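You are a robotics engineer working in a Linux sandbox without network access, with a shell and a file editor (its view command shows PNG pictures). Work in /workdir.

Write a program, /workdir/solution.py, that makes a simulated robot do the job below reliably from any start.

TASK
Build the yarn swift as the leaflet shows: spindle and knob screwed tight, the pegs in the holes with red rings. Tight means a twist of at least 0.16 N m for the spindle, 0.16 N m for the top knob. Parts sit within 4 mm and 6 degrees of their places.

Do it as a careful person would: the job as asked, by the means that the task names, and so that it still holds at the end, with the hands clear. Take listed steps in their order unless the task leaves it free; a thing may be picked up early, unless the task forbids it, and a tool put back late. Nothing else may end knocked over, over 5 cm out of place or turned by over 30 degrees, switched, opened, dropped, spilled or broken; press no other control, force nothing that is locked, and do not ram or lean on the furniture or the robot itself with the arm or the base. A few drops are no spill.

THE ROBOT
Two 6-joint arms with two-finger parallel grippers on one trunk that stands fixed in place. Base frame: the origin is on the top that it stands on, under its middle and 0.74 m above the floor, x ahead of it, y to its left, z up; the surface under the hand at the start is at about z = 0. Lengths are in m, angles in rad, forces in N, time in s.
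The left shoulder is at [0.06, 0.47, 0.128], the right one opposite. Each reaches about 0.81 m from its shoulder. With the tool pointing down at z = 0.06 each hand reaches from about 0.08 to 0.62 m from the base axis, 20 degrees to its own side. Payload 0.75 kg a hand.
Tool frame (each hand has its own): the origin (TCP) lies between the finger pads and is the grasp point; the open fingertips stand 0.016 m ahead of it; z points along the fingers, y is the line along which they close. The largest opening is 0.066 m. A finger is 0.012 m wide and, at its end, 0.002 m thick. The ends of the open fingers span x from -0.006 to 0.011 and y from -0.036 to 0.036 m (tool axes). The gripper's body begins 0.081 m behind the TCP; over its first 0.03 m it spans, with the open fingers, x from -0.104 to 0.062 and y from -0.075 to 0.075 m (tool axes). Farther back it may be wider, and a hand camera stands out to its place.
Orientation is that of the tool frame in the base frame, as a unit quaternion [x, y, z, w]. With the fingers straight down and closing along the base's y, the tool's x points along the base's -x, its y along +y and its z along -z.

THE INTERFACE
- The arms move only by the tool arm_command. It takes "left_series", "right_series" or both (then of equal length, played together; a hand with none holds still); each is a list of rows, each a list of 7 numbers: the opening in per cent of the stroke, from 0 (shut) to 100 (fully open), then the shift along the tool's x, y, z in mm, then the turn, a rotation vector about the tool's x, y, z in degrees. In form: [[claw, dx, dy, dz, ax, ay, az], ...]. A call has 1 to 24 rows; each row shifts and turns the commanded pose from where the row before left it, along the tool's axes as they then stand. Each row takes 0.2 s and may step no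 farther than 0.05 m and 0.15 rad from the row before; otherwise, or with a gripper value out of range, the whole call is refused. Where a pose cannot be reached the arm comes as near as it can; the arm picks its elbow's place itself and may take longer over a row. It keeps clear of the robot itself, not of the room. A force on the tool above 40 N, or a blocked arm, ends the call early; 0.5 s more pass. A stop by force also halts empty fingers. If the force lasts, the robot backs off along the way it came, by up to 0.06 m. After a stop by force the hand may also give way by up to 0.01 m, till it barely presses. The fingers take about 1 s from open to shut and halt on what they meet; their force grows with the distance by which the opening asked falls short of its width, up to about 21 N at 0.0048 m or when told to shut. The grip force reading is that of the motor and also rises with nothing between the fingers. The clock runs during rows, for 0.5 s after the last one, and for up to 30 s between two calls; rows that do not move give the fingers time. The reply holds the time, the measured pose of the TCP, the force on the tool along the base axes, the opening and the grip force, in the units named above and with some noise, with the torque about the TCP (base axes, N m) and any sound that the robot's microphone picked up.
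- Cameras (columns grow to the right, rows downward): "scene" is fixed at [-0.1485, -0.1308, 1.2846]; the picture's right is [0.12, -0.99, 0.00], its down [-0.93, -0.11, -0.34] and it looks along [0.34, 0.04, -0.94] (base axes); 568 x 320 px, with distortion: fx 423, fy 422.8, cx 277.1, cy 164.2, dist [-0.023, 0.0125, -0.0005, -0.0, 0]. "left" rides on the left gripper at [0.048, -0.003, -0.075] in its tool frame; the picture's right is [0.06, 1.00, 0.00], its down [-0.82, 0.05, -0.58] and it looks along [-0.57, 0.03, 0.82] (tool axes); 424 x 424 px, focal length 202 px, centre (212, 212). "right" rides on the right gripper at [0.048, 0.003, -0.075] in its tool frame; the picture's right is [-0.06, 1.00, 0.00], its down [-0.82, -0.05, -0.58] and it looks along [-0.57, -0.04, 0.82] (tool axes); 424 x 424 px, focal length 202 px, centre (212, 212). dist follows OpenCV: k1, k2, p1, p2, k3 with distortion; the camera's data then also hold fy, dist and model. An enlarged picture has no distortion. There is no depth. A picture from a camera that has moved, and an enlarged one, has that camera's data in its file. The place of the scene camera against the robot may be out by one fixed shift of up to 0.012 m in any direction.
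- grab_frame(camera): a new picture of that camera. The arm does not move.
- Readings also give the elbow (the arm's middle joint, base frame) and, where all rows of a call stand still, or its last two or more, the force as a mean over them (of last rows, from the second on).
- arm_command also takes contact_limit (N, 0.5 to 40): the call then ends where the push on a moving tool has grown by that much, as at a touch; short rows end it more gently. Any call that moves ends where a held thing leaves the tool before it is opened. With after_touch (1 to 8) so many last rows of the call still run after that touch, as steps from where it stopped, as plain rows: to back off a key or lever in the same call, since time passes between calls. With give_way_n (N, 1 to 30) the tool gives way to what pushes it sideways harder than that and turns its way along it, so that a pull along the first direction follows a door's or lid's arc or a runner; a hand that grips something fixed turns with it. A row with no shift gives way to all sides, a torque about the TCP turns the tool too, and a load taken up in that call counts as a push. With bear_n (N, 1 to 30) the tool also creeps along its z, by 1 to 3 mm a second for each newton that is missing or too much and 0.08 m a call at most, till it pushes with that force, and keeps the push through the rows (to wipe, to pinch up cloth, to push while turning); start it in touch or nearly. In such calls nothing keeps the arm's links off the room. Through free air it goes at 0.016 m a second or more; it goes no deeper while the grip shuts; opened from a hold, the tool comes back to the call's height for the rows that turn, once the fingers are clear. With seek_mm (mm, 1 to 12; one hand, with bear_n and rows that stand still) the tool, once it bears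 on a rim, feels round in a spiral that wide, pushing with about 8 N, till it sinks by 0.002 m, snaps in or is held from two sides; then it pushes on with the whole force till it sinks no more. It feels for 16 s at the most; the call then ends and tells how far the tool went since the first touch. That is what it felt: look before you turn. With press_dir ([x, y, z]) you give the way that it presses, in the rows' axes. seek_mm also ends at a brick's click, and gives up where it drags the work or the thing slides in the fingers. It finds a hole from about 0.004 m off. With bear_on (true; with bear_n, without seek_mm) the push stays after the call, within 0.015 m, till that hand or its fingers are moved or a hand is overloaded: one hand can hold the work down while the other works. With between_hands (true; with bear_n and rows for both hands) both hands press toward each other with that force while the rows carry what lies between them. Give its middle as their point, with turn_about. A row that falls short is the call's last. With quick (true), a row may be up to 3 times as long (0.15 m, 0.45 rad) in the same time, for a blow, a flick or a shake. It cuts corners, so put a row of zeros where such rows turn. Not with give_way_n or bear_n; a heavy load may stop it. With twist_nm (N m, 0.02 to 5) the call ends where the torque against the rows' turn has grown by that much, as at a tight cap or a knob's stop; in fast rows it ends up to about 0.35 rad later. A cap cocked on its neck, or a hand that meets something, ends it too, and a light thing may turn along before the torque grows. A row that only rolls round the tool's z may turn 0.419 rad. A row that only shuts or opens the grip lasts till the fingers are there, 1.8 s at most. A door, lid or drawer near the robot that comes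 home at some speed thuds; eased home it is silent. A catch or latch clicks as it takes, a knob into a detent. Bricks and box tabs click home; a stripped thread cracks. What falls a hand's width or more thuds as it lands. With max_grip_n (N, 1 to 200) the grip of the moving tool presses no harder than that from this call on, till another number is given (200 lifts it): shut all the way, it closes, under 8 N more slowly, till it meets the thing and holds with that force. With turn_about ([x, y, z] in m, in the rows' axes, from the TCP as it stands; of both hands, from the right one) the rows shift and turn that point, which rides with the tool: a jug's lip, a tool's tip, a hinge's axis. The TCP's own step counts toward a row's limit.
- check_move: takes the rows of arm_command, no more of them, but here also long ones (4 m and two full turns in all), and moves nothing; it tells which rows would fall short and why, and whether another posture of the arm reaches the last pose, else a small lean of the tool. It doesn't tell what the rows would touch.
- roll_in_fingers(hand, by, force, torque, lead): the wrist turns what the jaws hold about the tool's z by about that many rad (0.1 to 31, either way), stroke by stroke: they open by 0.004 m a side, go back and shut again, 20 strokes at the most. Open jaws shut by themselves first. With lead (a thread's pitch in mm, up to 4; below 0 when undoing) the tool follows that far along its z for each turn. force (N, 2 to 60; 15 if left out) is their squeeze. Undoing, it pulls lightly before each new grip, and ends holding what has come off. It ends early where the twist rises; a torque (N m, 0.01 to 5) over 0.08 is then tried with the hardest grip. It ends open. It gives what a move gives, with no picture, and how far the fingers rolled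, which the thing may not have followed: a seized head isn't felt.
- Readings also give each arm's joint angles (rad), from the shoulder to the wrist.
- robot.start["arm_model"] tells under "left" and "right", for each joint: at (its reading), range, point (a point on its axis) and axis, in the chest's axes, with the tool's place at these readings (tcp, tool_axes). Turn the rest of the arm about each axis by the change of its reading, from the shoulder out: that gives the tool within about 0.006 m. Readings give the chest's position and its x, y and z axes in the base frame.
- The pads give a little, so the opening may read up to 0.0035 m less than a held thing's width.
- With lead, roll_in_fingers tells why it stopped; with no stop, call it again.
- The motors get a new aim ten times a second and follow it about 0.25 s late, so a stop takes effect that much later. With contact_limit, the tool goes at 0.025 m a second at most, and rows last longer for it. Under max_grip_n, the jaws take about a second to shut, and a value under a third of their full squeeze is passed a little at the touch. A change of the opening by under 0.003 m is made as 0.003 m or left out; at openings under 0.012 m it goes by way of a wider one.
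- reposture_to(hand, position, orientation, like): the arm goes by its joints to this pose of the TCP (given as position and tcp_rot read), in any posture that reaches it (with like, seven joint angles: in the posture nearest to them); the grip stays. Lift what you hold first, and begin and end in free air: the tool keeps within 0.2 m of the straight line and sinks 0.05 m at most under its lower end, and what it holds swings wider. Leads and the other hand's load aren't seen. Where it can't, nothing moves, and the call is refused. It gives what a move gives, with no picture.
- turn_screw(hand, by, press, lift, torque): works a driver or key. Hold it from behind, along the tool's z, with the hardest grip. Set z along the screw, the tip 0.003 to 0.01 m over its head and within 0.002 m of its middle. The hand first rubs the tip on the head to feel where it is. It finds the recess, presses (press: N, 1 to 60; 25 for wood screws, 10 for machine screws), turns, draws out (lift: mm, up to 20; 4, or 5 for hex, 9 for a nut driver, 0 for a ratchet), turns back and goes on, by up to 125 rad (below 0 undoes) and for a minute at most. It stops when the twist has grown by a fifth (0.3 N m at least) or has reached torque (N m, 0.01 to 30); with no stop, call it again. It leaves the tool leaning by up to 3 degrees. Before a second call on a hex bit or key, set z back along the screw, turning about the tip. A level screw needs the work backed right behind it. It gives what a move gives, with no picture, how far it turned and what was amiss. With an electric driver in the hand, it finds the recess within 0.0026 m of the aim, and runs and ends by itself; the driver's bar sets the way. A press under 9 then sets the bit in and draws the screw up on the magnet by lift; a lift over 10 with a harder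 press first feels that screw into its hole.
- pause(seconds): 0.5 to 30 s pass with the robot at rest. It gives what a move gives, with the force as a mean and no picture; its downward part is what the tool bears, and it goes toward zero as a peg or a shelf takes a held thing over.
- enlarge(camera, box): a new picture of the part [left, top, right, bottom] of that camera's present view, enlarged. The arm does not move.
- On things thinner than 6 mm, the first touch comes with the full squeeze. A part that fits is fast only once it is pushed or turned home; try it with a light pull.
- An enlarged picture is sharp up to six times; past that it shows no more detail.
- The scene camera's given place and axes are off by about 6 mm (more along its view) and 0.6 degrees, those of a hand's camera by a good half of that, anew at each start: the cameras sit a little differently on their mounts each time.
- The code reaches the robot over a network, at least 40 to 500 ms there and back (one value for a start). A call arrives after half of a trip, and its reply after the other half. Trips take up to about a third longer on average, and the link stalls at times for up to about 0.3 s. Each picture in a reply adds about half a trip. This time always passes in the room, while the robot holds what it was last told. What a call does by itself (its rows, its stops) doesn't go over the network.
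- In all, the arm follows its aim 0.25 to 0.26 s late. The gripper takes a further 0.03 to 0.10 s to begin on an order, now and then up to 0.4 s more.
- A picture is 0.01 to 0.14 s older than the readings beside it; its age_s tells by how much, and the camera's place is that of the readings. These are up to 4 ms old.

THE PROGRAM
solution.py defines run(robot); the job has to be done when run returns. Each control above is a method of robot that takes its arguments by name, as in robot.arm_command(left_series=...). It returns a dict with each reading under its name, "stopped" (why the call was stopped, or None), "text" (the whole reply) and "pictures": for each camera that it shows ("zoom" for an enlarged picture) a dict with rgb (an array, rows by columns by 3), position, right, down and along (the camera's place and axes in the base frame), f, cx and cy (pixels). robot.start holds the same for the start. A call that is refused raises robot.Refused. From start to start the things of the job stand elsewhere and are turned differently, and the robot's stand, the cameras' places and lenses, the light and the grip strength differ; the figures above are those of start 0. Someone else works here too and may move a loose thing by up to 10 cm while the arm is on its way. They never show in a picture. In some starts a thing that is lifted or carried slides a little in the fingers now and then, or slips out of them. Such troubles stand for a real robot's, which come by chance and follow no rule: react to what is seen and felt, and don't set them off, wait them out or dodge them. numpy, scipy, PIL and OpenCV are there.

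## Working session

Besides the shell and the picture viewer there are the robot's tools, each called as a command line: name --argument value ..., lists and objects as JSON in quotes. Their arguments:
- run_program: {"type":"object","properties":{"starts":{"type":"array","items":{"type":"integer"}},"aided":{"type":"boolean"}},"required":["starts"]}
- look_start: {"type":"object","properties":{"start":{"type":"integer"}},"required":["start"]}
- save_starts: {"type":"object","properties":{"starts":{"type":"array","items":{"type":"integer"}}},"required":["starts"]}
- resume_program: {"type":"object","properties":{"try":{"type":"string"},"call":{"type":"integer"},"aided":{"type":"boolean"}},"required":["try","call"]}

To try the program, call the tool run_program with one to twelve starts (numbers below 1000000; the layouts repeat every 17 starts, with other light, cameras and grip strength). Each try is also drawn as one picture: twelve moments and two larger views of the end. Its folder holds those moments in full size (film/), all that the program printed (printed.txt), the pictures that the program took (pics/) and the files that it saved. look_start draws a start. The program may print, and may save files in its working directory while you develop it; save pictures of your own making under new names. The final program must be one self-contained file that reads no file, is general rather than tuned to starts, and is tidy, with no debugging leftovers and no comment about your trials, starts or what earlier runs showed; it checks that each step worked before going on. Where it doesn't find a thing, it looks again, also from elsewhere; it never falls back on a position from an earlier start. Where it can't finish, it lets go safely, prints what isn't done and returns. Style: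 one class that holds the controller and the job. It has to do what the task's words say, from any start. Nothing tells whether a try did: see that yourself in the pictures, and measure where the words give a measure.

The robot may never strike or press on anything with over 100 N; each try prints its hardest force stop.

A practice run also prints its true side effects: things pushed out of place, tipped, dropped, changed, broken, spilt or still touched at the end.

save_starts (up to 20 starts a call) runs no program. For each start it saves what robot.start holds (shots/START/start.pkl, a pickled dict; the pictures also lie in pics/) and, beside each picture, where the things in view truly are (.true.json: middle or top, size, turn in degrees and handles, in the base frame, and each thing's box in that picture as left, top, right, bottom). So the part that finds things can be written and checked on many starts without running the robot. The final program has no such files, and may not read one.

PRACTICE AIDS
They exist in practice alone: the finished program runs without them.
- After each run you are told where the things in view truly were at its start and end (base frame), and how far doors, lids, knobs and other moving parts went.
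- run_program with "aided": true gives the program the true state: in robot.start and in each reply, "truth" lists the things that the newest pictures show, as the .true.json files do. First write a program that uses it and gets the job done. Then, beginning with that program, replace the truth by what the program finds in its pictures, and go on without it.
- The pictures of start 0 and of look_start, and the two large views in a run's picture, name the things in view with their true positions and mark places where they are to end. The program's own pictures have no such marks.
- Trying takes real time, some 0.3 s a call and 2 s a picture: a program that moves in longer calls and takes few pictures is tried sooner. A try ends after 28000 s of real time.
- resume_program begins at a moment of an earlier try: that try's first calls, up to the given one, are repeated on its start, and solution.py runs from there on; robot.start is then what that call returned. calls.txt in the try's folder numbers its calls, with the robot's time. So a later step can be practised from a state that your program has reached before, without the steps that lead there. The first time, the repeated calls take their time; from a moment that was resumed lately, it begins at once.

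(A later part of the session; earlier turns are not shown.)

View /workdir/runs/043_start153/film.png

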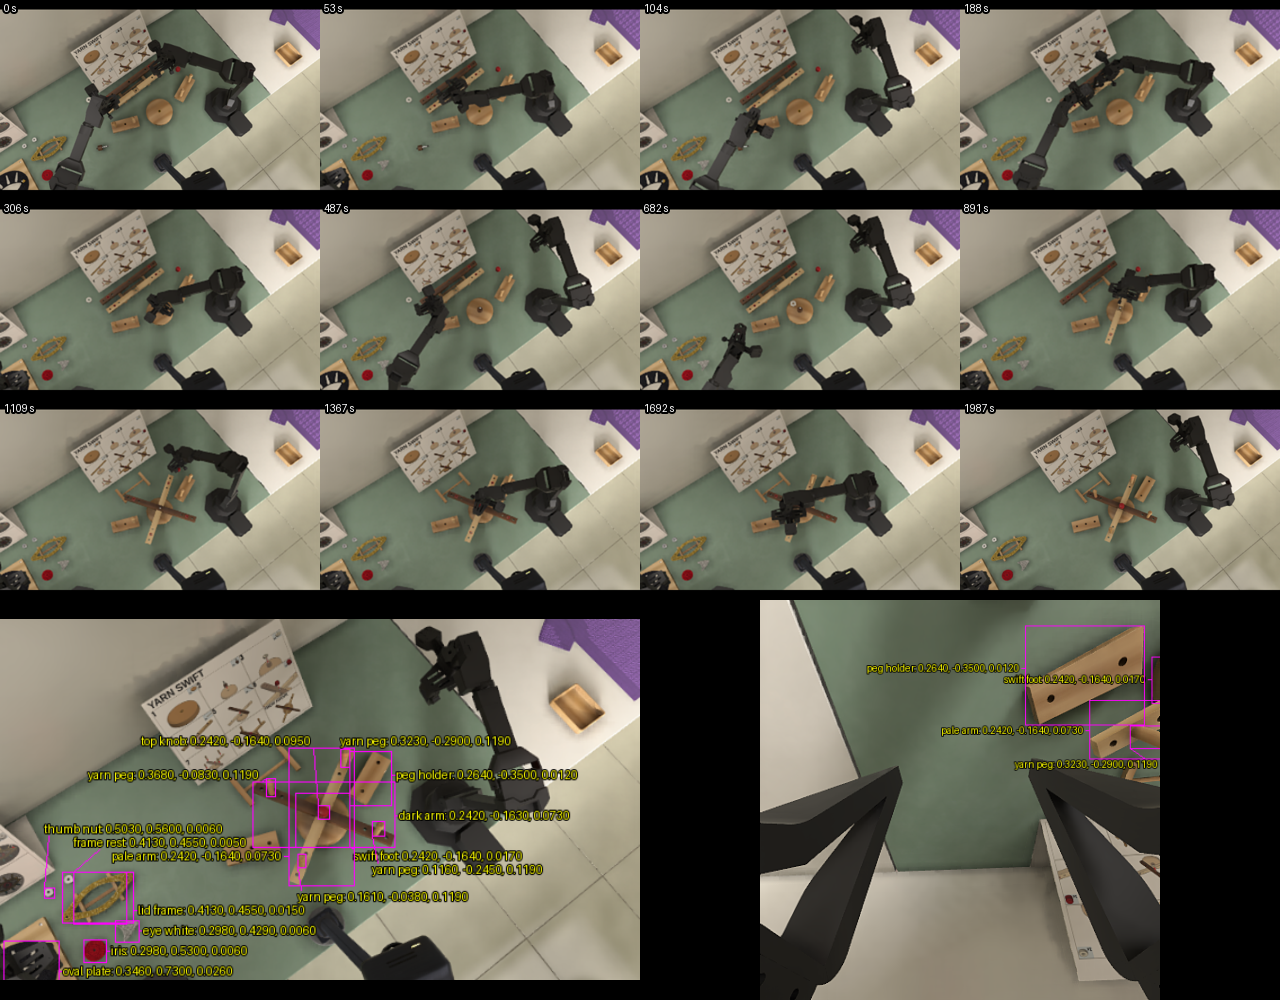

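```bash
cd /workdir && cp solution.py /tmp/final_043.py && cat src/d_motion.py
```

```text
# ----------------------------------------------------------------- the job

class Trouble(Exception):
    """A step did not go as planned."""


# Tool poses for the survey: x, y, z in cm; yaw, pitch and roll in degrees.
SURVEY = {
    "right": [(25, -50, 25, -80, -5, 0), (33, -44, 24, -20, -10, 15), (22, -38, 24, 10, 15, 0),
              (22, -22, 24, 0, 10, -20), (36, -22, 22, -35, -10, 10), (38, -19, 19, -70, -35, -20),
              (35, -17, 20, -60, 50, -40), (28, -6, 19, -15, 20, 0), (37, -22, 20, 50, 50, 15),
              (33, -10, 21, 50, -10, -15), (35, -25, 24, 85, -10, 20), (35, -18, 22, 90, -45, 35),
              (39, -4, 25, 180, -50, 10), (27, -18, 24, 165, -5, 0), (34, -44, 25, 150, -15, -10)],
    "left": [(27, 33, 25, 55, -15, 0), (36, 26, 24, 0, -5, -15), (21, 25, 24, -25, 10, 0),
             (21, 10, 22, 0, 10, 20), (36, 13, 22, 20, -10, -10), (37, -6, 19, 60, -30, 30),
             (38, -7, 29, 20, 40, 30), (29, 1, 18, 0, 15, 0), (32, 5, 20, -50, -10, 15),
             (35, 22, 24, -80, 0, -20), (39, 4, 26, -130, 15, -35), (27, 12, 23, -150, -5, 0),
             (28, 16, 23, -140, -15, -40), (34, 33, 25, -135, -10, 10)],
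}
TABLE = np.array([[-0.02, -0.7], [0.7, 0.5]])
# What the hands keep off before the survey (anything low, and the leaflet), and what the survey does not show.
FIRST_GUESS = [block(np.eye(4), (-1, 1), (-1, 1), (0, 0.13)), block(np.eye(4), (0.48, 1), (-1, 1), (0, 0.27))]
UNSEEN = [block(np.eye(4), (0.43, 1), (0.4, 1), (0, 0.28)), block(np.eye(4), (0, 1), (0.5, 1), (0, 0.05))]
SURVEYS_AT_MOST = 8
STEPS_AT_MOST = 60  # with those that go wrong
ATTEMPTS = 9  # at each step
TRAVEL_ROOM = 18 * MM
OPENING = 16 * MM  # how much wider than a part the fingers are opened
# For picks in ever tighter places: that opening, the least room round the hand, and the fingers' leans in degrees.
LEEWAYS = [(OPENING, 3 * MM, (0,)), (9 * MM, 2 * MM, (0,)), (13 * MM, 2 * MM, (-12, 12)), (8 * MM, -MM, (0, -8, 8)),
           (10 * MM, -MM, (-17, 17))]
STANDOFF = 60 * MM  # how far from a part the hand stops for a last look
HOVER = 40 * MM  # and how high over its place
# Where a part is sought in the fingers (mm along the tool's x and z, degrees about its y).
SLIPS = [(0, 0, 0), (3, 0, 0), (-3, 0, 0), (0, 4, 0), (0, -4, 0), (0, 0, 7), (0, 0, -7), (0, 8, 0),
         (0, 0, 15), (0, 0, -15)]
SWINGS = [(x, z, pitch) for pitch in range(-96, 97, 12) for x, z in ((0, 0), (0, 6), (-4, 3), (4, 3), (0, 12))]
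WIGGLES = [(0.8 * MM, 0), (1.5 * MM, 0), (3 * MM, 4), (4.5 * MM, 4), (6 * MM, 4)]  # radius and petals


def new_thing(name):
    return Record(name=name, shape=SHAPES[name], pose=None, in_tool=None, grip=None, rack=None, place=np.eye(4),
                  tight=False, hint=None, sightings=[], misses=[])


class SwiftBuilder:
    """The controller of both arms and the job that they do."""

    def __init__(self, robot):
        self.robot = robot
        self.state = robot.start
        self.random = np.random.default_rng(0)
        self.offset = {hand: np.zeros(6) for hand in SIDES}  # true joint angles less their readings
        self.sag = {hand: np.zeros(6) for hand in SIDES}  # commands less the readings, friction aside
        self.command = {hand: self.reading(hand) for hand in SIDES}
        self.command_known = dict.fromkeys(SIDES, False)
        self.aim = {hand: self.joints(hand) for hand in SIDES}  # the joint angles last wanted
        self.lead = {hand: np.zeros(6) for hand in SIDES}  # what was added to them against friction
        self.claw = dict.fromkeys(SIDES, 100.0)
        self.told_mount = {hand: invert(self.reading(hand)) @ self.told_camera(robot.start["pictures"][hand])
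                           for hand in SIDES}
        self.mount = dict(self.told_mount)
        self.lens = robot.start["pictures"]
        self.table = dict.fromkeys(SIDES)  # the table's colour in each camera
        self.bare = np.zeros(np.ceil((TABLE[1] - TABLE[0]) / CELL).astype(int))  # how often each spot was seen bare
        self.drags = {hand: [0.08] for hand in SIDES}  # torques read while a screw ran free
        self.journey = None  # the hand that travelled last, and its goal
        self.mishaps = []  # the journeys that ended in trouble during this step
        self.holes = {}  # the places of the pegs, by arm and end
        self.surveys = 0
        self.first_survey = []
        self.finished = False
        self.held = dict.fromkeys(SIDES)
        self.foot = new_thing("foot")
        self.racks = [new_thing("rack") for _ in range(2)]
        self.parts = {name: new_thing(name) for name in ("pale arm", "dark arm", "spindle", "knob", "washer")}
        self.pegs = [new_thing("peg") for _ in range(4)]
        self.things = []  # those whose place is known
        self.swift = []  # those that are built in, in their order
        self.furniture = list(FIRST_GUESS)

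    def note(self, *words):
        pass

    # ---- readings

    def reading(self, hand):
        pose = shift(*self.state[f"{hand}_position"])
        pose[:3, :3] = Rotation.from_quat(self.state[f"{hand}_tcp_rot"]).as_matrix()
        return pose

    def joints(self, hand):
        return joints_for(hand, self.reading(hand)) + self.offset[hand]

    def tool(self, hand):
        return forward(hand, self.joints(hand))

    def gap(self, hand):
        return self.state[f"{hand}_finger_gap"]

    def push(self, hand):
        return self.state[f"{hand}_force"][2]

    def torque(self, hand):
        return self.state[f"{hand}_ft_torque"][2]

    def balls(self, hand):
        return arm_balls(hand, self.joints(hand), self.gap(hand))[0]

    # ---- commands

    def update(self, reply):
        self.state = reply
        for hand, thing in self.held.items():
            if thing and self.gap(hand) < thing.grip.width / 2 - MM:
                self.held[hand] = None
                thing.pose = shift(*carry(thing.pose, thing.shape.middle)[:2], 0) @ turn("z", yaw_of(thing.pose)) \
                    @ RESTS[thing.name][0]
                raise Trouble(f"the {thing.name} slipped out of the {hand} hand")
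            if thing:
                thing.pose = self.tool(hand) @ thing.in_tool

    def rows_for(self, hand, poses):
        steps = [step_of(invert(a) @ b) for a, b in zip([self.command[hand], *poses], poses)]
        return [[self.claw[hand], *np.round(np.r_[step[:3] / MM, step[3:] / DEG], 5).tolist()] for step in steps]

    def play(self, hand, poses, **options):
        """Command the poses in turn. Returns why the arm stopped early, or None."""
        for first in range(0, len(poses), 24):
            batch = poses[first:first + 24]
            self.state = self.robot.arm_command(**{f"{hand}_series": self.rows_for(hand, batch)}, **options)
            stop = self.state["stopped"] or ("out of reach" if "out of reach" in self.state["text"] else None)
            self.command[hand] = batch[-1]
            if stop:
                self.note("stop", hand, stop[:150])
                self.command[hand], self.aim[hand] = self.reading(hand), self.joints(hand)
                self.command_known[hand] = "now the measured one" in stop
                row = re.search(r"row (\d+).*on the row's line", stop)
                if row:
                    end = batch[int(row.group(1)) - 1]
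                    along = unit(batch[-1][:3, 3] - batch[max(int(row.group(1)) - 4, 0)][:3, 3])
                    behind = along * (along @ (self.command[hand] - end)[:3, 3])
                    self.command[hand] = shift(*behind) @ end
            self.update(self.state)
            if stop:
                return stop
        return None

    def commands_for(self, hand, path):
        """Command poses for a path of true joint angles, in steps that a row allows."""
        poses, last = [], joints_for(hand, self.command[hand])
        for q in path:
            q = q - self.offset[hand] + self.sag[hand]
            step = step_of(invert(forward(hand, last)) @ forward(hand, q))
            count = 1 + int(max(np.linalg.norm(step[:3]) / 0.045, np.linalg.norm(step[3:]) / 0.14))
            poses += [forward(hand, between) for between in np.linspace(last, q, count + 1)[1:]]
            last = q
        return poses

    def follow(self, hand, path, **options):
        return self.play(hand, self.commands_for(hand, path), **options)

    def set_gap(self, hand, gap):
        claw = float(np.clip(100 * gap / FULL_GAP, 0, 100))
        if claw != self.claw[hand]:
            self.claw[hand] = claw
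            self.play(hand, [self.command[hand]])

    def pin_command(self, hand):
        """After a stop the commanded pose is only roughly known: set it anew, in free air."""
        if not self.command_known[hand]:
            pose = self.command[hand]
            try:
                self.update(self.robot.reposture_to(
                    hand=hand, position=pose[:3, 3].tolist(), like=self.state[f"{hand}_joint angles"],
                    orientation=Rotation.from_matrix(pose[:3, :3]).as_quat().tolist()))
            except self.robot.Refused:
                return
            self.command_known[hand] = True

    # ---- keeping clear

    def obstacles(self, without=()):
        things = [thing for thing in self.things if not any(thing is other for other in without)]
        return robot_blocks() + self.furniture + [item for thing in things for item in thing.shape.blocks(thing.pose)]

    def room_test(self, hand, gap=None, without=None, floor=0.02):
        """A function that gives the least distance from anything at given joint angles.

        With a gap it is for planning: the hand counts as empty, and the other arm as out of the way."""
        load = self.held[hand] if gap is None else None
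        blocks = self.obstacles([load, without]) + [block(np.eye(4), (-1, 1), (-1, 1), (-1, floor))]
        other = self.balls(OTHER[hand]) if gap is None else None

        def room(q):
            balls, tool = arm_balls(hand, q, self.gap(hand) if gap is None else gap)
            least = np.inf
            if load:
                skin = np.c_[carry(tool @ load.in_tool, load.shape.skin), np.zeros(len(load.shape.skin))]
                least = ball_distance(skin, balls[-9:])
                balls = np.vstack([balls, skin])
            if other is not None:
                least = min(least, ball_distance(balls, other))
            return min(least, (distances(blocks, balls[:, :3]) - balls[:, 3]).min())
        return room

    def within_range(self, hand, pose, spare=0.0):
        """The joint angles for pose, or None where the arm can't take it."""
        q = joints_for(hand, pose)
        low, high = joint_range(hand)
        read = q - self.offset[hand]
        return q if (read > low + spare).all() and (read < high - spare).all() else None

    def route(self, hand, goal, margin):
        """Joint angles to pass through so that the arm and its load keep this far from everything, or None."""
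        start, room = self.joints(hand), self.room_test(hand)
        ends = [(q, room(q) - 3 * MM) for q in (start, goal)]
        low, high = joint_range(hand) + self.offset[hand]

        def free(a, b):
            count = 2 + int(np.abs((b - a) * (1, 1, 1, 0.6, 0.6, 0.4)).sum() / 0.04)
            for q in self.random.permutation(np.linspace(a, b, count)):
                if room(q) < min(margin, *(need + 1.5 * margin * np.abs(q - end).max() for end, need in ends)):
                    return False
            return True

        def shifted(q, way):
            return np.clip(joints_for(hand, shift(*way) @ forward(hand, q)), low, high)

        if free(start, goal):
            return [goal]
        trees = [[[start]], [[goal]]]
        for attempt in range(300):
            near, far = trees[attempt % 2], trees[1 - attempt % 2]
            if attempt < 8:
                q = shifted(near[0][0], 0.04 * (1 + attempt // 2) * UP)
            elif attempt > 40 and attempt % 3 == 0:
                hemmed_in = len(near) < 4
                way = self.random.normal(0, (0.06, 0.06, 0.01)) if hemmed_in else self.random.uniform(0, 0.15) * UP
                q = shifted(near[self.random.integers(len(near))][-1], way)
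            else:
                q = shifted(start + self.random.uniform() * (goal - start), self.random.uniform(0, 0.2) * UP)
                q = np.clip(q + self.random.normal(size=6) * (0.2, 0.1, 0.1, 0.2, 0.2, 0.6), low, high)
            nearest = [sorted(tree, key=lambda branch: np.abs(branch[-1] - q).sum())[:3] for tree in (near, far)]
            branch = next((branch + [q] for branch in nearest[0] if free(branch[-1], q)), None)
            if branch:
                near.append(branch)
                rest = next((rest for rest in nearest[1] if free(rest[-1], q)), None)
                if rest:
                    path = (branch + rest[::-1])[::1 if attempt % 2 == 0 else -1]
                    for index in range(len(path) - 2, 0, -1):
                        if free(path[index - 1], path[index + 1]):
                            del path[index]
                    return path[1:]
        return None

    # ---- moving

    def travel(self, hand, goal):
        """Go to the joint angles goal through free air."""
        if goal is None or self.room_test(hand, floor=0)(goal) < MM:
            raise Trouble(f"the {hand} arm can't get to its goal")
        self.journey = hand, goal
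        self.pin_command(hand)
        corners = self.route(hand, goal, TRAVEL_ROOM) or self.route(hand, goal, TRAVEL_ROOM / 3)
        if not corners:
            raise Trouble(f"no free way for the {hand} arm")
        corners, path = [self.joints(hand)] + corners, []
        for a, b in zip(corners, corners[1:]):
            probes = [forward(hand, q) for q in np.linspace(a, b, 9)]
            steps = np.array([step_of(invert(p) @ r) for p, r in zip(probes, probes[1:])])
            rows = 8 * max(np.linalg.norm(steps[:, :3], axis=1).max() / 0.035,
                           np.linalg.norm(steps[:, 3:], axis=1).max() / 0.135)
            pace = np.r_[0.4, np.ones(int(np.ceil(max(rows - 1.2, 0)))), 0.6, 0.25]
            path += [a + (b - a) * share for share in np.cumsum(pace) / pace.sum()]
        stop = self.follow(hand, path)
        if stop:
            raise Trouble(f"the {hand} arm was stopped on its way: {stop}")
        moved = np.clip((corners[-1] - corners[-2]) / 0.02, -1, 1)
        self.sag[hand] += 0.7 * (goal - self.joints(hand) - FRICTION * moved)
        self.aim[hand], self.lead[hand] = self.joints(hand), FRICTION * moved

    def land(self, hand, pose, point=(0, 0, 0), away=UP, within=1.2 * MM):
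        """Come to rest at pose, always from the same side, till the tool's point is within this of its line."""
        room = self.room_test(hand)
        for attempt in range(9):
            wanted = shift(*away * (6 * MM if attempt == 0 and within < MM else 0)) @ pose
            goal = joints_for(hand, wanted)
            back = joints_for(hand, shift(*0.012 * away) @ wanted) - goal
            backs = [np.sign(back + 1e-3 * SIDES[hand]) * np.maximum(np.abs(back), least) * (side, 1, 1, 1, 1, 1)
                     for least in (0.032, 0.02) for side in (1, -1)]
            back = max(backs, key=lambda back: min(room(goal + back), 4 * MM))
            self.aim[hand], self.lead[hand] = goal, -FRICTION * np.sign(back)
            path = [goal + self.lead[hand] + back * share for share in (1, 1, 0.7, 0.45, 0.25, 0.1, 0, 0)]
            stop = self.follow(hand, path)
            if stop:
                raise Trouble(f"the {hand} arm was stopped near its goal: {stop}")
            miss = carry(self.tool(hand), point) - carry(pose, point)
            self.note("  land", miss / MM)
            if max(np.linalg.norm(np.cross(miss, away)), 0.4 * abs(miss @ away)) < within * (1 + 0.1 * attempt):
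                return
            if self.push(hand) > 10 and miss[2] > 1.5 * MM:
                raise Trouble(f"the {hand} hand met something near its goal")
            self.sag[hand] += max(0.9 / (1 + attempt), 0.3) * (goal - self.joints(hand))

    def trace(self, hand, poses, **options):
        """Pass through the tool poses, leading each joint against its friction."""
        path = []
        for pose in poses:
            q = joints_for(hand, pose)
            self.lead[hand] = np.clip(15 * (q - self.aim[hand]), -FRICTION, FRICTION)
            self.aim[hand] = q
            path.append(q + self.lead[hand])
        return self.follow(hand, path, **options)

    def slide(self, hand, way, step=6 * MM, **options):
        """Shift the tool along a straight line, by this much in each row."""
        start, count = forward(hand, self.aim[hand]), int(np.ceil(np.linalg.norm(way) / step))
        return self.trace(hand, [shift(*way * (index + 1) / count) @ start for index in range(count)], **options)

    def relax(self, hand):
        """Stop pressing: command the place where the tool is."""
        self.aim[hand], self.lead[hand] = self.joints(hand), np.zeros(6)
        self.follow(hand, [self.aim[hand]])

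    def park(self, hand):
        room = self.room_test(hand)
        goals = [joints_for(hand, pointing([x, 0.54 * SIDES[hand], 0.28], yaw * DEG))
                 for x in (0.27, 0.35) for yaw in (0, 90, -90)]
        if all(np.abs(goal - self.joints(hand)).max() > 0.1 for goal in goals):
            self.travel(hand, max(goals, key=lambda goal: min(room(goal), TRAVEL_ROOM)))

    # ---- looking

    @staticmethod
    def told_camera(shot):
        pose = shift(*shot["position"])
        pose[:3, :3] = Rotation.from_matrix(np.transpose([shot["right"], shot["down"], shot["along"]])).as_matrix()
        return pose

    def place_camera(self, picture):
        """Give the picture its true camera pose and that of the tool."""
        read = joints_for(picture.hand, picture.told @ invert(self.told_mount[picture.hand]))
        picture.tool = forward(picture.hand, read + self.offset[picture.hand])
        picture.camera = picture.tool @ self.mount[picture.hand]

    def photograph(self, hand, point=None, radius=0.0):
        """A picture by this hand's camera, enlarged to the ball of radius round point if that is given."""
        whole = self.lens[hand]
        if point is None:
            shot = self.robot.grab_frame(camera=hand)["pictures"][hand]
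        else:
            view = Record(camera=self.tool(hand) @ self.mount[hand], f=whole["f"], centre=(whole["cx"], whole["cy"]))
            place, depth = project(view, point)
            side = whole["rgb"].shape[0]
            half = int(np.clip(1.15 * whole["f"] * radius / max(depth, 0.02), side / 12 + 1, side / 2))
            left, top = np.clip(place - half, 0, side - 2 * half).astype(int).tolist()
            shot = self.robot.enlarge(camera=hand, box=[left, top, left + 2 * half, top + 2 * half])["pictures"]["zoom"]
        picture = Record(hand=hand, rgb=np.asarray(shot["rgb"]), f=shot["f"], told=self.told_camera(shot),
                         centre=np.array([shot["cx"], shot["cy"]]) - 0.5,
                         robot=np.vstack([self.balls(side) for side in SIDES]), table=self.table[hand])
        picture.tone = tone_of(picture.rgb)
        self.place_camera(picture)
        return picture

    def survey(self):
        """Pictures of the whole table by the hands that are empty."""
        pictures = []
        self.surveys += 1
        for hand in SIDES:
            if self.held[hand]:
                continue
            self.park(OTHER[hand])
            self.set_gap(hand, FULL_GAP)
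            for x, y, z, yaw, pitch, roll in SURVEY[hand]:
                pose = pointing(np.array([x, y, z]) / 100, yaw * DEG, pitch * DEG) @ turn("x", roll * DEG)
                q = self.within_range(hand, pose)
                if q is not None and self.room_test(hand)(q) > TRAVEL_ROOM:
                    self.travel(hand, q)
                    pictures.append(self.photograph(hand))
                    pictures[-1].mount = invert(self.reading(hand)) @ pictures[-1].told
        return pictures

    def calibrate(self, pictures):
        """Fit the joints' offsets and the cameras' mounts so that the pictures agree. Returns the points seen."""
        for hand in SIDES:
            steps = [step_of(invert(self.told_mount[hand]) @ item.mount) for item in pictures if item.hand == hand]
            self.told_mount[hand] = self.told_mount[hand] @ nudge(np.mean(steps, 0))
        matches = match_pictures(pictures)
        spread = np.repeat([0.04, 0.004, 0.006], [6, 3, 3])

        def misses(values):
            for hand, own in zip(SIDES, values.reshape(2, -1) * spread):
                self.offset[hand], self.mount[hand] = own[:6], self.told_mount[hand] @ nudge(own[6:])
            for picture in pictures:
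                self.place_camera(picture)
            return meet(np.array([picture.camera for picture in pictures]), matches)

        values = np.zeros(24)
        for scale in (50e-3, 25e-3, 12e-3, 6e-3, 3e-3, 2e-3, 2e-3, 2e-3):
            miss = misses(values)[3]
            slopes = np.array([(misses(values + 1e-4 * axis)[3] - miss) / 1e-4 for axis in np.eye(24)])
            weights = min(1, 300 / max(len(miss), 1)) / (scale**2 + miss**2)
            values -= np.linalg.solve(slopes * weights @ slopes.T + np.eye(24), slopes @ (weights * miss) + values)
        points, _, sine, miss = misses(values)
        good = np.abs(miss) < 3e-3
        self.note("calibration", len(pictures), len(miss), good.sum(), (values.reshape(2, -1) * spread / MM).round(1))
        if good.sum() < 100:
            raise Trouble("the pictures show too little to calibrate the arms")
        return points[good & (sine > 0.25)]

    def go_to_view(self, hand, point, distance, without=(), unlike=(), slant=30 * DEG):
        """Bring the camera to where it sees point, from a direction unlike the given ones. Returns that direction."""
        now, room, options = self.joints(hand), self.room_test(hand), []
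        aim = np.array([-np.sin(10 * DEG), 0, np.cos(10 * DEG)])
        pitches = (-45, -30, -10, 10, 25, 40, 55)
        for away, yaw, pitch in itertools.product((1, 0.8, 1.35, 1.8), range(0, 360, 15), pitches):
            pose = pointing(point, yaw * DEG, pitch * DEG) @ shift(*-(self.mount[hand][:3, 3] + away * distance * aim))
            q = self.within_range(hand, pose, 0.03)
            sight = pose[:3, :3] @ aim
            if q is not None and all(sight @ other < np.cos(38 * DEG) for other in unlike):
                cost = 0.5 * np.abs(q - now).max() + 3 * abs(away - 1) + 3 * abs(np.arccos(-sight[2]) - slant)
                options.append((cost, q, sight, away * distance))
        blocks, other = self.obstacles([*without, self.held[hand]]), self.balls(OTHER[hand])
        for _, q, sight, length in sorted(options, key=lambda option: option[0]):
            line = np.c_[point - np.outer(np.linspace(0.015, length, 30), sight), np.zeros(30)]
            if min(distances(blocks, line[:, :3]).min(), ball_distance(line, other)) > 4 * MM \
                    and room(q) > TRAVEL_ROOM + 5 * MM:
                self.travel(hand, q)
                return sight
        return None
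```

```bash
cd /workdir && cat /tmp/pegs.py && python3 /tmp/pegs.py 042 | tail -80; cat src/g_handle.py
```

```text
import glob,re,sys,collections
rows=[]
for f in sorted(sum((glob.glob('runs/%s*/out.txt'%r) for r in sys.argv[1:]),[])):
    cur=None; inpeg=False; k=0; out=[]
    def flush():
        global cur
        if cur and cur['w']: rows.append(cur); out.append('%+d:%s'%(round(cur['z']),'Y' if cur['w'][-1][5]<3.01 else 'n')+str(len(cur['w'])))
        cur=None
    for l in open(f):
        if '=====' in l:
            flush(); inpeg='setting a peg' in l
            if inpeg: out.append('|')
        m=re.search(r' sight (\S+) \[(.*?)\] \[(.*?)\]',l)
        if m and inpeg: flush(); cur=dict(z=float(m[2].split()[2]),w=[],f=f)
        m=re.search(r'^\d+ \d+ peg \S+ \S+ \[(.*?)\] \[(.*?)\]',l)
        if m and cur: cur['w'].append([float(x) for x in (m[1]+' '+m[2]).split()])
    print(f[5:17],' '.join(out))
for name,sel in (('raised',lambda r:r['z']>3),('level',lambda r:-3<=r['z']<=3),('low',lambda r:r['z']<-3)):
    R=[r for r in rows if sel(r)]; print(name,len(R),'ok',sum(r['w'][-1][5]<3.01 for r in R),'first watch in',sum(r['w'][0][5]<12.5 for r in R))
042_start137 | +1:Y2 | +0:Y2 | -1:n3 | -3:Y2 | +6:n3 +4:Y3
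042_start139 | +0:Y3 | +0:Y2 | -1:Y3 | -1:Y3
042_start140 | +0:Y2 | +0:Y2 | +1:Y3 | +7:n3 +7:n3 +0:Y6
042_start141 | +1:Y2 | +0:Y2 | +0:Y3 | +6:n5 +8:n3 +1:Y2
042_start145 | +0:Y2 | +1:Y2 | -1:Y2 | +2:Y3
042_start146 | +1:Y2 | +2:Y2 | +0:Y4 | +0:Y2
042_start147 | +1:Y2 | +0:Y2 | -1:Y3 | +7:n3 | +5:n3 +6:n3 +6:n3 +4:n3 | +5:n3 +4:Y4
042_start148 | +1:Y4 | +2:Y2 | +1:Y2 | -1:n3 +5:n3 +4:n2 | +1:Y4
042_start149 | +1:Y2 | +0:Y2 | -1:Y2 | -1:Y2
042_start150 | +0:Y2 | +2:Y2 | +1:Y3 | +2:Y2
042_start151 | +0:Y2 | +1:Y2 | +0:Y2 | +4:Y2
042_start152 | +0:Y3 | +0:Y3 | -2:Y2 | +5:Y2
raised 17 ok 4 first watch in 2
level 45 ok 43 first watch in 29
low 1 ok 1 first watch in 1

    # ---- handling

    def last_look(self, hand, thing):
        """The thing's pose as this hand's camera sees it now."""
        picture = self.photograph(hand, carry(thing.pose, thing.shape.middle), min(thing.shape.size, 0.06) + 0.012)
        pose, score = grade([picture], thing.shape, thing.pose, self.blocks_of([thing]), 3)
        self.note("last look", thing.name, round(score, 2), step_of(invert(thing.pose) @ pose) / ([MM] * 3 + [DEG] * 3))
        if score < DIM:
            raise Trouble(f"the {thing.name} is no longer where it was")
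        return pose

    def reach_in(self, hand, tool):
        """Bring the open fingers to the pose tool, along its z axis."""
        self.land(hand, tool @ shift(0, 0, -34 * MM), FINGERTIP, -tool[:3, 2])
        self.advance(hand, tool)

    def advance(self, hand, tool):
        ahead = tool[:3, 2]
        for _ in range(3):
            short = (tool - self.tool(hand))[:3, 3] @ ahead
            if abs(short) < 1.3 * MM or self.slide(hand, short * ahead, contact_limit=12):
                break
            if self.push(hand) > 9:
                self.relax(hand)
                break
        self.note("reached", (invert(tool) @ self.tool(hand))[:3, 3] / MM)
        if (tool - self.tool(hand))[:3, 3] @ ahead > 4 * MM:
            raise Trouble(f"the {hand} fingers met something")

    def close_on(self, hand, thing, pose, grip):
        """Shut the fingers on the thing at pose and check that they have it."""
        gap = self.gap(hand)
        self.set_gap(hand, 0)
        self.note("gap", thing.name, self.gap(hand) / MM)
        if not -4 * MM < self.gap(hand) - grip.width < 2.5 * MM:
            self.set_gap(hand, gap)
            raise Trouble(f"the {hand} fingers missed the {thing.name}")
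        miss = (invert(self.tool(hand)) @ pose @ grip.tool)[:3, 3]
        self.held = {side: None if other is thing else other for side, other in self.held.items()}
        self.held[hand] = thing
        thing.grip, thing.in_tool, thing.rack = grip, shift(miss[0], 0, miss[2]) @ invert(grip.tool), None
        self.update(self.state)

    def grasp(self, thing, plan, spin):
        hand, grip = plan.hand, plan.grip
        self.set_gap(hand, plan.gap)
        self.travel(hand, joints_for(hand, thing.pose @ spin @ grip.tool @ shift(0, 0, -STANDOFF)))
        pose = self.last_look(hand, thing) @ spin
        self.reach_in(hand, pose @ grip.tool)
        self.close_on(hand, thing, pose, grip)

    def back_off(self, hand, gap):
        """Open the fingers and draw them back."""
        self.relax(hand)
        self.held[hand] = None
        self.set_gap(hand, gap)
        self.slide(hand, -STANDOFF * self.tool(hand)[:3, 2], 10 * MM)

    def inspect(self, hand):
        """Measure how the thing lies in the fingers. One that has swung round counts as held in a new way."""
        thing, best, quality = self.held[hand], None, 0.0
        spread = (4 * MM, MM, 4 * MM, 0.06 if thing.name == "peg" else 0.01, 0.08, 0.01)
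        for slips, beyond in ((SLIPS, 0.01), (SWINGS, 0.035)):
            if quality < 0.5:
                radius = min(thing.shape.size, 0.05) + beyond
                picture = self.photograph(hand, carry(thing.pose, thing.shape.middle), radius)
                pads = picture.tool @ shift(0, 0, 8 * MM)
                for x, z, pitch in slips:
                    slipped = pads @ shift(x * MM, 0, z * MM) @ turn("y", pitch * DEG)
                    guess = slipped @ shift(0, 0, -8 * MM) @ thing.in_tool
                    pose, score = fit([picture], thing.shape, guess, spread, frame=pads)
                    if score > quality + 0.03:
                        best, quality = invert(picture.tool) @ pose, score
                    if quality > PLAIN:
                        break
        if quality < FAIR:
            raise Trouble(f"the {thing.name} can't be made out in the fingers")
        slip = step_of(best @ thing.grip.tool)
        self.note("in hand", thing.name, round(quality, 2), slip / ([MM] * 3 + [DEG] * 3))
        thing.in_tool = best
        self.update(self.state)
        if abs(slip[4]) > 11 * DEG:
            final = thing.grip.final and thing.name not in SCREWS
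            thing.grip = Record(width=thing.grip.width, final=final, cost=0.0, tool=invert(best))
            raise Trouble(f"the {thing.name} swung round in the fingers")

    def pick_up(self, thing, pick):
        self.park(OTHER[pick.hand])
        rise = min(self.headroom(thing), 35 * MM)
        self.grasp(thing, pick, pick.spin)
        self.slide(pick.hand, rise * UP)
        self.inspect(pick.hand)

    def hand_over(self, thing, way):
        giver, taker = way.pick.hand, way.put.hand
        self.travel(giver, way.meeting.q)
        self.inspect(giver)
        self.grasp(thing, way.put, way.meeting.spin)
        self.back_off(giver, way.pick.grip.width + OPENING)
        self.park(giver)
        self.inspect(taker)

    def carry_along(self, thing, way):
        """Get the thing into the hand that is to put it down."""
        if not self.holder(thing):
            self.pick_up(thing, way.pick)
        if way.meeting:
            self.hand_over(thing, way)

    def holder(self, thing):
        return next((hand for hand in SIDES if self.held[hand] is thing), None)

    def lower(self, hand, level, press=4 * MM):
        """Lower the held thing till it bears on something. Returns how far its origin then is above level."""
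        while True:
            high = self.held[hand].pose[2, 3] - level
            lag = (self.tool(hand) - forward(hand, self.aim[hand]))[2, 3]
            bears = lag > press and self.push(hand) > 4 or lag > 0 and self.push(hand) > 14 or lag > 16 * MM
            if bears or high < -8 * MM or self.slide(hand, -max(press + 2 * MM - lag, 2.9 * MM) * UP, 3 * MM):
                return high

    def put_down(self, hand, pose):
        thing = self.held[hand]
        tool = pose @ invert(thing.in_tool)
        self.travel(hand, joints_for(hand, shift(0, 0, 30 * MM) @ tool))
        self.trace(hand, [shift(0, 0, height * MM) @ tool for height in (24, 18, 12, 8)])
        self.lower(hand, pose[2, 3], 2.5 * MM)
        self.back_off(hand, thing.grip.width + OPENING)
```

```bash
cd /workdir && cat dev/harness.py && cat tools/log.sh && ls runs/042_start147 | head -40 && grep "=====\|TROUBLE" runs/042_start147/out.txt
```

```text
from truth import *
import pickle,time,traceback,shutil,json
class Wrap:
    """counts calls, logs the replies without pictures"""
    def __init__(s,robot,start,n): s.r=robot; s.start=start; s.Refused=robot.Refused; s.n=n; s.f=open('replies.txt','w',1)
    def __getattr__(s,name):
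        def f(**k):
            r=getattr(s.r,name)(**k); s.n+=1
            x=[l for l in r['text'].split('\n') if not l.startswith(('left_','right_','chest','t:')) and 'allow' not in l]
            h=[q for q in SIDES if q+'_series' in k]
            print(s.n,name,r.get('t'),*[(q,r[q+'_position'],r[q+'_force'],r[q+'_ft_torque'],r[q+'_finger_gap']) for q in h],x,file=s.f)
            if 'truth' in r and r['pictures']: s.truth=r['truth']
            return r
        return f
def run(robot):
    cfg=json.load(open('/workdir/dev/cfg.json')); cfg.update(cfg.get(str(start_no()),{})); shutil.copy('/workdir/dev/swift.py','swift_used.py')
    out=open('out.txt','w',1); np.set_printoptions(precision=2,suppress=True,linewidth=200)
    if robot.start['t']>0:
        cks=[pickle.load(open(f,'rb')) for f in sorted(glob.glob(f'/workdir/runs/*_start{start_no()}/ck*.pkl'))]
        ck=min(cks[::-1],key=lambda c:abs(c['t']-robot.start['t']))
        w=Wrap(robot,pickle.load(open('/workdir/shots/0/start.pkl','rb')),ck['n']); b=SwiftBuilder(w); restore(b,ck['s']); b.bare=np.pad(b.bare,((0,180-len(b.bare)),(0,0))); b.state=robot.start
        for f in sorted(glob.glob(f'/workdir/runs/*_start{start_no()}/first.pkl'))[-1:]:
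            b.first_survey=[Record(**d) for d in pickle.load(open(f,'rb'))]
            for p in b.first_survey: p.rgb=cv2.imdecode(p.rgb,1); p.tone=np.log(cv2.GaussianBlur(p.rgb.astype(np.float32),(0,0),0.7)+25)
        print('resumed',ck['n'],ck['t'],robot.start['t'],file=out)
    else: w=Wrap(robot,robot.start,0); b=SwiftBuilder(w)
    troubles=[0]
    def note(*x):
        print('%d %.0f'%(w.n,b.state['t']),*x,file=out); troubles[0]+=x[0]=='TROUBLE'
        if x[0]=='TROUBLE' and not isinstance(x[1],Trouble): print('%d EXC'%w.n,''.join(traceback.format_exception(x[1]))[-900:].replace('\n','\n%d '%w.n),file=out)
    b.note=note
    os.makedirs('p',exist_ok=True); photo=b.photograph
    def photograph(*a,**k):
        p=photo(*a,**k)
        if b.swift:
            d={k:v for k,v in vars(p).items() if k!='tone'}; d['rgb']=cv2.imencode('.png',p.rgb,[cv2.IMWRITE_PNG_COMPRESSION,1])[1]
            d['things']=[(t.name,t.pose) for t in b.things]; pickle.dump(d,open(f'p/{w.n}.pkl','wb'))
        return p
    b.photograph=photograph
    regrip=b.regrip
    def regrip2(hand,grip):
        t=b.held[hand]; p=b.photograph(hand,carry(t.pose,t.shape.middle),0.04); T=p.tool@t.in_tool
        q,s=max((fit([p],t.shape,T,(5*MM,1*MM,3*MM,.05,.05,1e-4),r,frame=p.tool) for r in (3*MM,7*MM)),key=lambda x:x[1])
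        b.note('   end',round(s,2),carry(invert(p.tool)@T,t.shape.middle)/MM,carry(invert(p.tool)@q,t.shape.middle)/MM,round(tilt_of(q)/DEG,1))
        regrip(hand,grip)
    if cfg.get('ends'): b.regrip=regrip2
    if cfg.get('drop'):
        rng=np.random.default_rng(start_no()+cfg.get('seed',0)); dropped=[]; play=b.play; travel=b.travel; armed=[0]
        def travel2(hand,goal):
            t=b.held[hand]; armed[0]=t and t.name in cfg['drop'] and not any(t is u for u in dropped) and sum(u.name=='peg' for u in dropped)<2 and rng.uniform()<0.7
            try: travel(hand,goal)
            finally: armed[0]=0
        def play2(hand,poses,**o):
            if not armed[0] or len(poses)<3: return play(hand,poses,**o)
            armed[0]=0; t=b.held[hand]; dropped.append(t); play(hand,poses[:rng.integers(1,len(poses)+1)])
            b.note('DROP',t.name,describe(t.shape,t.pose)); troubles[0]-=1; b.set_gap(hand,t.grip.width+0.012); b.set_gap(hand,0)
        b.travel=travel2; b.play=play2
    steps=b.steps_left; count=[0]; t0=time.time(); c0=time.process_time()
    def steps_left():
        if b.first_survey and not os.path.exists('first.pkl'): pickle.dump([{**vars(p),'tone':0,'rgb':cv2.imencode('.png',p.rgb)[1]} for p in b.first_survey],open('first.pkl','wb'))
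        s=steps(); pickle.dump(dict(n=w.n,t=b.state['t'],s=snapshot(b),state={k:v for k,v in b.state.items() if k!='pictures'}),open(f'ck{w.n}.pkl','wb'))
        b.note('=====',s[0][0] if s else 'done','real %.0f cpu %.0f'%(time.time()-t0,time.process_time()-c0)); count[0]+=1
        if count[0]>cfg.get('steps',99) or troubles[0]>cfg.get('troubles',99) or time.time()-t0>cfg.get('real',1e9) or s and cfg.get('until') and cfg['until'] in s[0][0]: raise KeyboardInterrupt
        return s
    b.steps_left=steps_left
    try:
        if cfg.get('script'): exec(open(cfg['script']).read(),{**globals(),'b':b,'w':w,'robot':robot})
        elif cfg.get('recover'):
            if b.build(): b.let_go()
        else:
            while (s:=b.steps_left()): s[0][1](*s[0][2])
    except KeyboardInterrupt: pass
    except Exception as e:
        b.note('EXC',traceback.format_exc()[-900:]); print(w.n,repr(e))
#!/bin/bash
# log.sh RUN FROMCALL TOCALL [extra exclude regex]
awk -v a=$2 -v b=$3 '$1+0>=a && $1+0<=b' /workdir/runs/*$1/out.txt | grep -Ev "${4:-  land|  inch|  circle|stop right|stop left}" | sed -E 's/([0-9]\.[0-9]{2})[0-9]+/\1/g; s/ +/ /g; s/\[ /[/g; s/stopped in row ([0-9]+) \((right|left) hand\): the torque grew by the am[a-z]*/TQ\1/' | cut -c1-170
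calls.txt
ck0.pkl
ck121.pkl
ck219.pkl
ck258.pkl
ck310.pkl
ck365.pkl
ck450.pkl
ck577.pkl
ck62.pkl
ck639.pkl
ck698.pkl
ck752.pkl
ck806.pkl
ck881.pkl
ck937.pkl
ck981.pkl
film
film.png
first.pkl
out.txt
p
pics
printed.txt
replies.txt
solution.py
swift_used.py
0 0 ===== finding the parts real 0 cpu 0
62 110 ===== putting on the spindle real 275 cpu 20
121 262 ===== tightening the spindle real 617 cpu 27
219 477 ===== putting on the washer real 1034 cpu 34
258 552 ===== putting on the pale arm real 1148 cpu 39
310 689 ===== putting on the dark arm real 1455 cpu 89
365 829 ===== putting on the knob real 1642 cpu 101
450 1034 ===== tightening the knob real 1991 cpu 110
577 1317 ===== setting a peg in the pale arm real 2723 cpu 116
639 1482 ===== setting a peg in the pale arm real 3031 cpu 127
698 1632 ===== setting a peg in the dark arm real 3215 cpu 135
752 1774 ===== setting a peg in the dark arm real 3447 cpu 147
806 1908 TROUBLE the swift is no longer where it was
806 1908 ===== setting a peg in the dark arm real 3709 cpu 159
881 2081 TROUBLE the swift is no longer where it was
881 2081 ===== setting a peg in the dark arm real 4102 cpu 190
937 2243 ===== the last look real 4441 cpu 207
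981 2381 ===== done real 4611 cpu 212
981 2381 ===== done real 4611 cpu 212
```

```bash
cd /workdir && tools/log.sh 042_start147 752 937; echo; tools/log.sh 042_start148 700 1000 | grep -A40 "n the dark arm" | tail -50
```

```text
752 1774 ===== setting a peg in the dark arm real 3447 cpu 147
773 1837 swift 0.57 [0.2 0.6 -0.76 -0.3 ]
778 1855 detect peg 0.72 [207.2 208. 60.1 97. 0.2]
778 1855 way peg left left 0.3
781 1860 last look peg 0.77 [0.34 0.02 0.63 -0.05 0.09 0.02]
784 1868 reached [-0.54 1.68 -1.2 ]
785 1869 gap peg 19.4
787 1871 in hand peg 0.81 [-0.44 0.14 1.25 1.11 -0.73 0. ]
791 1875 in hand peg 0.83 [-0.21 0.15 0.79 1.11 -0.81 0. ]
791 1875 sight 0.77 [0.45 -1.17 6.78] [1.78 0.26 -0.12]
797 1888 peg 0.71 0.83 [0.77 -0.37 -3.04] [0.02 -0.43 14.72]
799 1896 peg 0.77 0.82 [6.48 0.1 -5.34] [0.16 0.02 14.8 ]
801 1903 peg 0.78 0.82 [11.86 1.13 -3.55] [-0.05 0.34 12.92]
806 1908 in hand peg 0.82 [-0.04 0.16 0.79 1.17 -2.53 0.02]
806 1908 sight 0.2 [0.52 0.53 -4.43] [-1.98 -0.37 -2.25]
806 1908 TROUBLE the swift is no longer where it was
806 1908 ===== setting a peg in the dark arm real 3709 cpu 159
817 1931 swift 0.57 [0.05 -0.49 0.77 -3.8 ]
823 1947 in hand peg 0.81 [-0.04 0.14 0.81 1. -2.5 0.02]
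823 1947 sight 0.65 [1.58 -0.33 5.09] [0.26 0.06 -0.72]
827 1956 peg 0.73 0.81 [0.04 0.08 -5.7 ] [1.69 0.57 16.15]
829 1963 peg 0.7 0.8 [-2.01 -0.2 -6.11] [7.36 2.48 17.73]
831 1971 peg 0.68 0.81 [-6.67 -0.96 -6.64] [4.96 3.53 16.47]
836 1977 in hand peg 0.8 [-0.04 0.15 0.83 0.96 -2.51 0.02]
836 1977 sight 0.8 [-5.19 -1.78 5.78] [2.06 -0.42 2.22]
841 1988 peg 0.7 0.81 [-0.18 0.14 -8.53] [2.22 -0.07 16.56]
843 1996 peg 0.69 0.8 [-0.38 0.04 -6.66] [5.27 -0.13 18.98]
845 2004 peg 0.67 0.8 [0.28 -0.06 -6.44] [4.35 2.27 16.23]
850 2009 in hand peg 0.79 [-0.07 0.15 0.9 0.94 -2.52 0.02]
850 2009 sight 0.78 [-4.75 -1.43 5.55] [2.11 -0.46 2.04]
856 2023 peg 0.69 0.79 [-0.27 -0.06 -5.88] [0.41 0.46 16.35]
858 2030 peg 0.7 0.79 [0.09 -0.15 -5.87] [0.71 1.26 15.89]
860 2038 peg 0.71 0.81 [-0.23 0.02 -6.75] [-0.16 0.8 15.33]
865 2044 in hand peg 0.8 [-0.03 0.15 0.83 0.88 -2.52 0.02]
865 2044 sight 0.78 [-4.73 -1.23 4.26] [2.06 -0.48 2.06]
872 2059 peg 0.69 0.8 [-0.11 -0.32 -4.98] [0.87 -0.89 15.77]
874 2067 peg 0.71 0.8 [1.43 -0.14 -5.92] [2.27 1.97 16.38]
876 2075 peg 0.69 0.8 [-2.53 -0.42 -7.07] [2.22 1.8 16.54]
881 2081 in hand peg 0.79 [-0.09 0.14 0.93 0.85 -2.56 0.02]
881 2081 sight 0.21 [-3.65 -1.07 2.74] [0.01 0.08 -2.5 ]
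881 2081 TROUBLE the swift is no longer where it was
881 2081 ===== setting a peg in the dark arm real 4102 cpu 190
904 2162 swift 0.53 [0.03 0.01 -0.04 2.37]
910 2180 in hand peg 0.79 [-0.17 0.1 0.9 0.62 -2.56 0.03]
910 2180 sight 0.71 [-1.01 -1.06 5.11] [2.16 0.07 0.6 ]
914 2188 peg 0.73 0.82 [0.5 0.16 -5.86] [0.36 0.43 15.42]
916 2196 peg 0.69 0.8 [4.4 0.53 -5.57] [0. 0.57 14.82]
918 2203 peg 0.66 0.8 [8.22 1.15 -4.93] [0.08 -0.83 15.27]
923 2208 in hand peg 0.77 [-0.52 0.09 0.92 0.7 1.33 -0. ]
923 2208 sight 0.82 [5.8 0.08 3.95] [2.06 -0.12 -2.15]
928 2219 peg 0.74 0.8 [0.49 -0.15 -8.22] [1.07 -0.2 17.15]
930 2226 peg 0.68 0.8 [0.34 0.15 0.42] [-1.04 -0.63 9.45]
932 2230 peg 0.71 0.81 [0.57 -0.14 -7.3 ] [-0.88 -0.59 4.83]
934 2237 peg 0.72 0.81 [-0.19 0.32 -3.13] [-1.18 -0.15 2.39]
937 2243 ===== the last look real 4441 cpu 207

771 1765 swift 0.66 [-0.14 -0.05 0.07 -0.3 ]
775 1775 detect peg 0.67 [160.7 -241.8 60.8 95.8 0.5]
775 1775 way peg right right 0.3
778 1780 last look peg 0.73 [0.15 0.05 0.26 -0.22 0.18 -0.02]
782 1789 reached [0.51 -0.76 -0.55]
783 1790 gap peg 19.09
785 1792 in hand peg 0.76 [-0.02 0.83 -0.16 -1.08 -0.42 -0. ]
789 1796 in hand peg 0.7 [0.54 0.86 -0.85 -0.99 -0.64 -0. ]
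789 1796 sight 0.71 [0.08 0.41 1.21] [0.18 -0.31 0.05]
796 1810 peg 0.75 0.79 [0.54 1.05 -0.31] [0.2 -0.22 10.68]
798 1814 peg 0.73 0.78 [-0.19 0.24 -3.85] [0.48 -0.2 0.53]
801 1820 ===== setting a peg in the dark arm real 3504 cpu 179
818 1858 swift 0.67 [-0.22 0.14 0.19 -0.2 ]
824 1879 detect peg 0.57 [205.1 149.7 61.7 89.8 0.7]
824 1879 way peg left left 1.5
827 1884 last look peg 0.75 [1. 0.56 1.63 0.35 -0.15 0. ]
830 1891 reached [1.85 -0.27 0.05]
831 1892 gap peg 19.5
833 1894 in hand peg 0.71 [-1.14 0.26 0.18 0.2 -0.73 -0. ]
837 1897 in hand peg 0.73 [-0.46 0.17 -0.78 0.05 -0.84 0. ]
837 1897 sight 0.48 [-1.09 1.06 -0.61] [-0.01 -0.01 0.69]
841 1905 peg 0.79 0.75 [0.11 -8.69 -6.22] [-1.3 6.5 16.03]
843 1912 peg 0.81 0.72 [-1.87 -11.77 -6.23] [1.84 2.51 16.32]
845 1919 peg 0.79 0.71 [-3.29 -14.21 -6.43] [1.71 2.49 16.29]
850 1923 in hand peg 0.71 [-0.15 0.08 -1.22 0.06 -1.31 0. ]
850 1923 sight 0.33 [3.47 -4.2 5.46] [1.04 1.7 2.08]
856 1935 peg 0.78 0.72 [-6.66 -8.03 -6.89] [6.47 6.68 16.14]
858 1942 peg 0.77 0.72 [-7.33 -9.48 -8.3 ] [2.15 3.34 16.05]
860 1950 peg 0.75 0.73 [-9.01 -12.5 -7.33] [1.39 3.65 15.87]
865 1954 in hand peg 0.7 [-0.08 0.12 -1.27 0.1 -1.42 0. ]
865 1954 sight 0.3 [4.1 0.56 3.94] [1.02 1.73 3.91]
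871 1967 peg 0.29 0.73 [-7.09 -13.13 -7.02] [6.43 12.61 17.39]
873 1974 peg 0.23 0.73 [-5.6 -11.96 -7.84] [0.68 0.7 16.33]
873 1974 TROUBLE the peg and its hole can't be made out
877 1980 ===== setting a peg in the dark arm real 3864 cpu 198
900 2059 swift 0.68 [0.14 -0.39 -0.08 4.98]
907 2079 in hand peg 0.59 [-1.69 0.41 1.26 -0.1 -0.61 0.01]
907 2079 sight 0.81 [-2.08 -5.04 1.18] [-0.1 -0.02 0.14]
913 2091 peg 0.77 0.68 [1.3 -0.06 -6.72] [-0.68 -0.08 15.14]
915 2098 peg 0.78 0.63 [2.2 4.12 1.93] [0.84 -0.52 6.07]
917 2102 peg 0.82 0.61 [0.79 -0.66 -4.79] [0.18 -0.19 4.07]
919 2109 peg 0.82 0.61 [1.4 1.47 -3.9 ] [0.02 -0.35 0.47]
922 2115 ===== the last look real 4107 cpu 212
944 2183 swift 0.67 [-0.07 0.1 -0.21 -1.5 ]
951 2205 check peg 0.62 [-1.7 -4.88 0.11] 0.3
955 2212 check peg 0.66 [-2.02 -2.56 1.17] 0.6
960 2225 check peg 0.65 [0.19 0.3 0.15] 0.6
964 2233 check peg 0.66 [-0.14 0.1 0.3 ] 0.4
965 2238 ===== done real 4250 cpu 218
965 2238 ===== done real 4250 cpu 218
```

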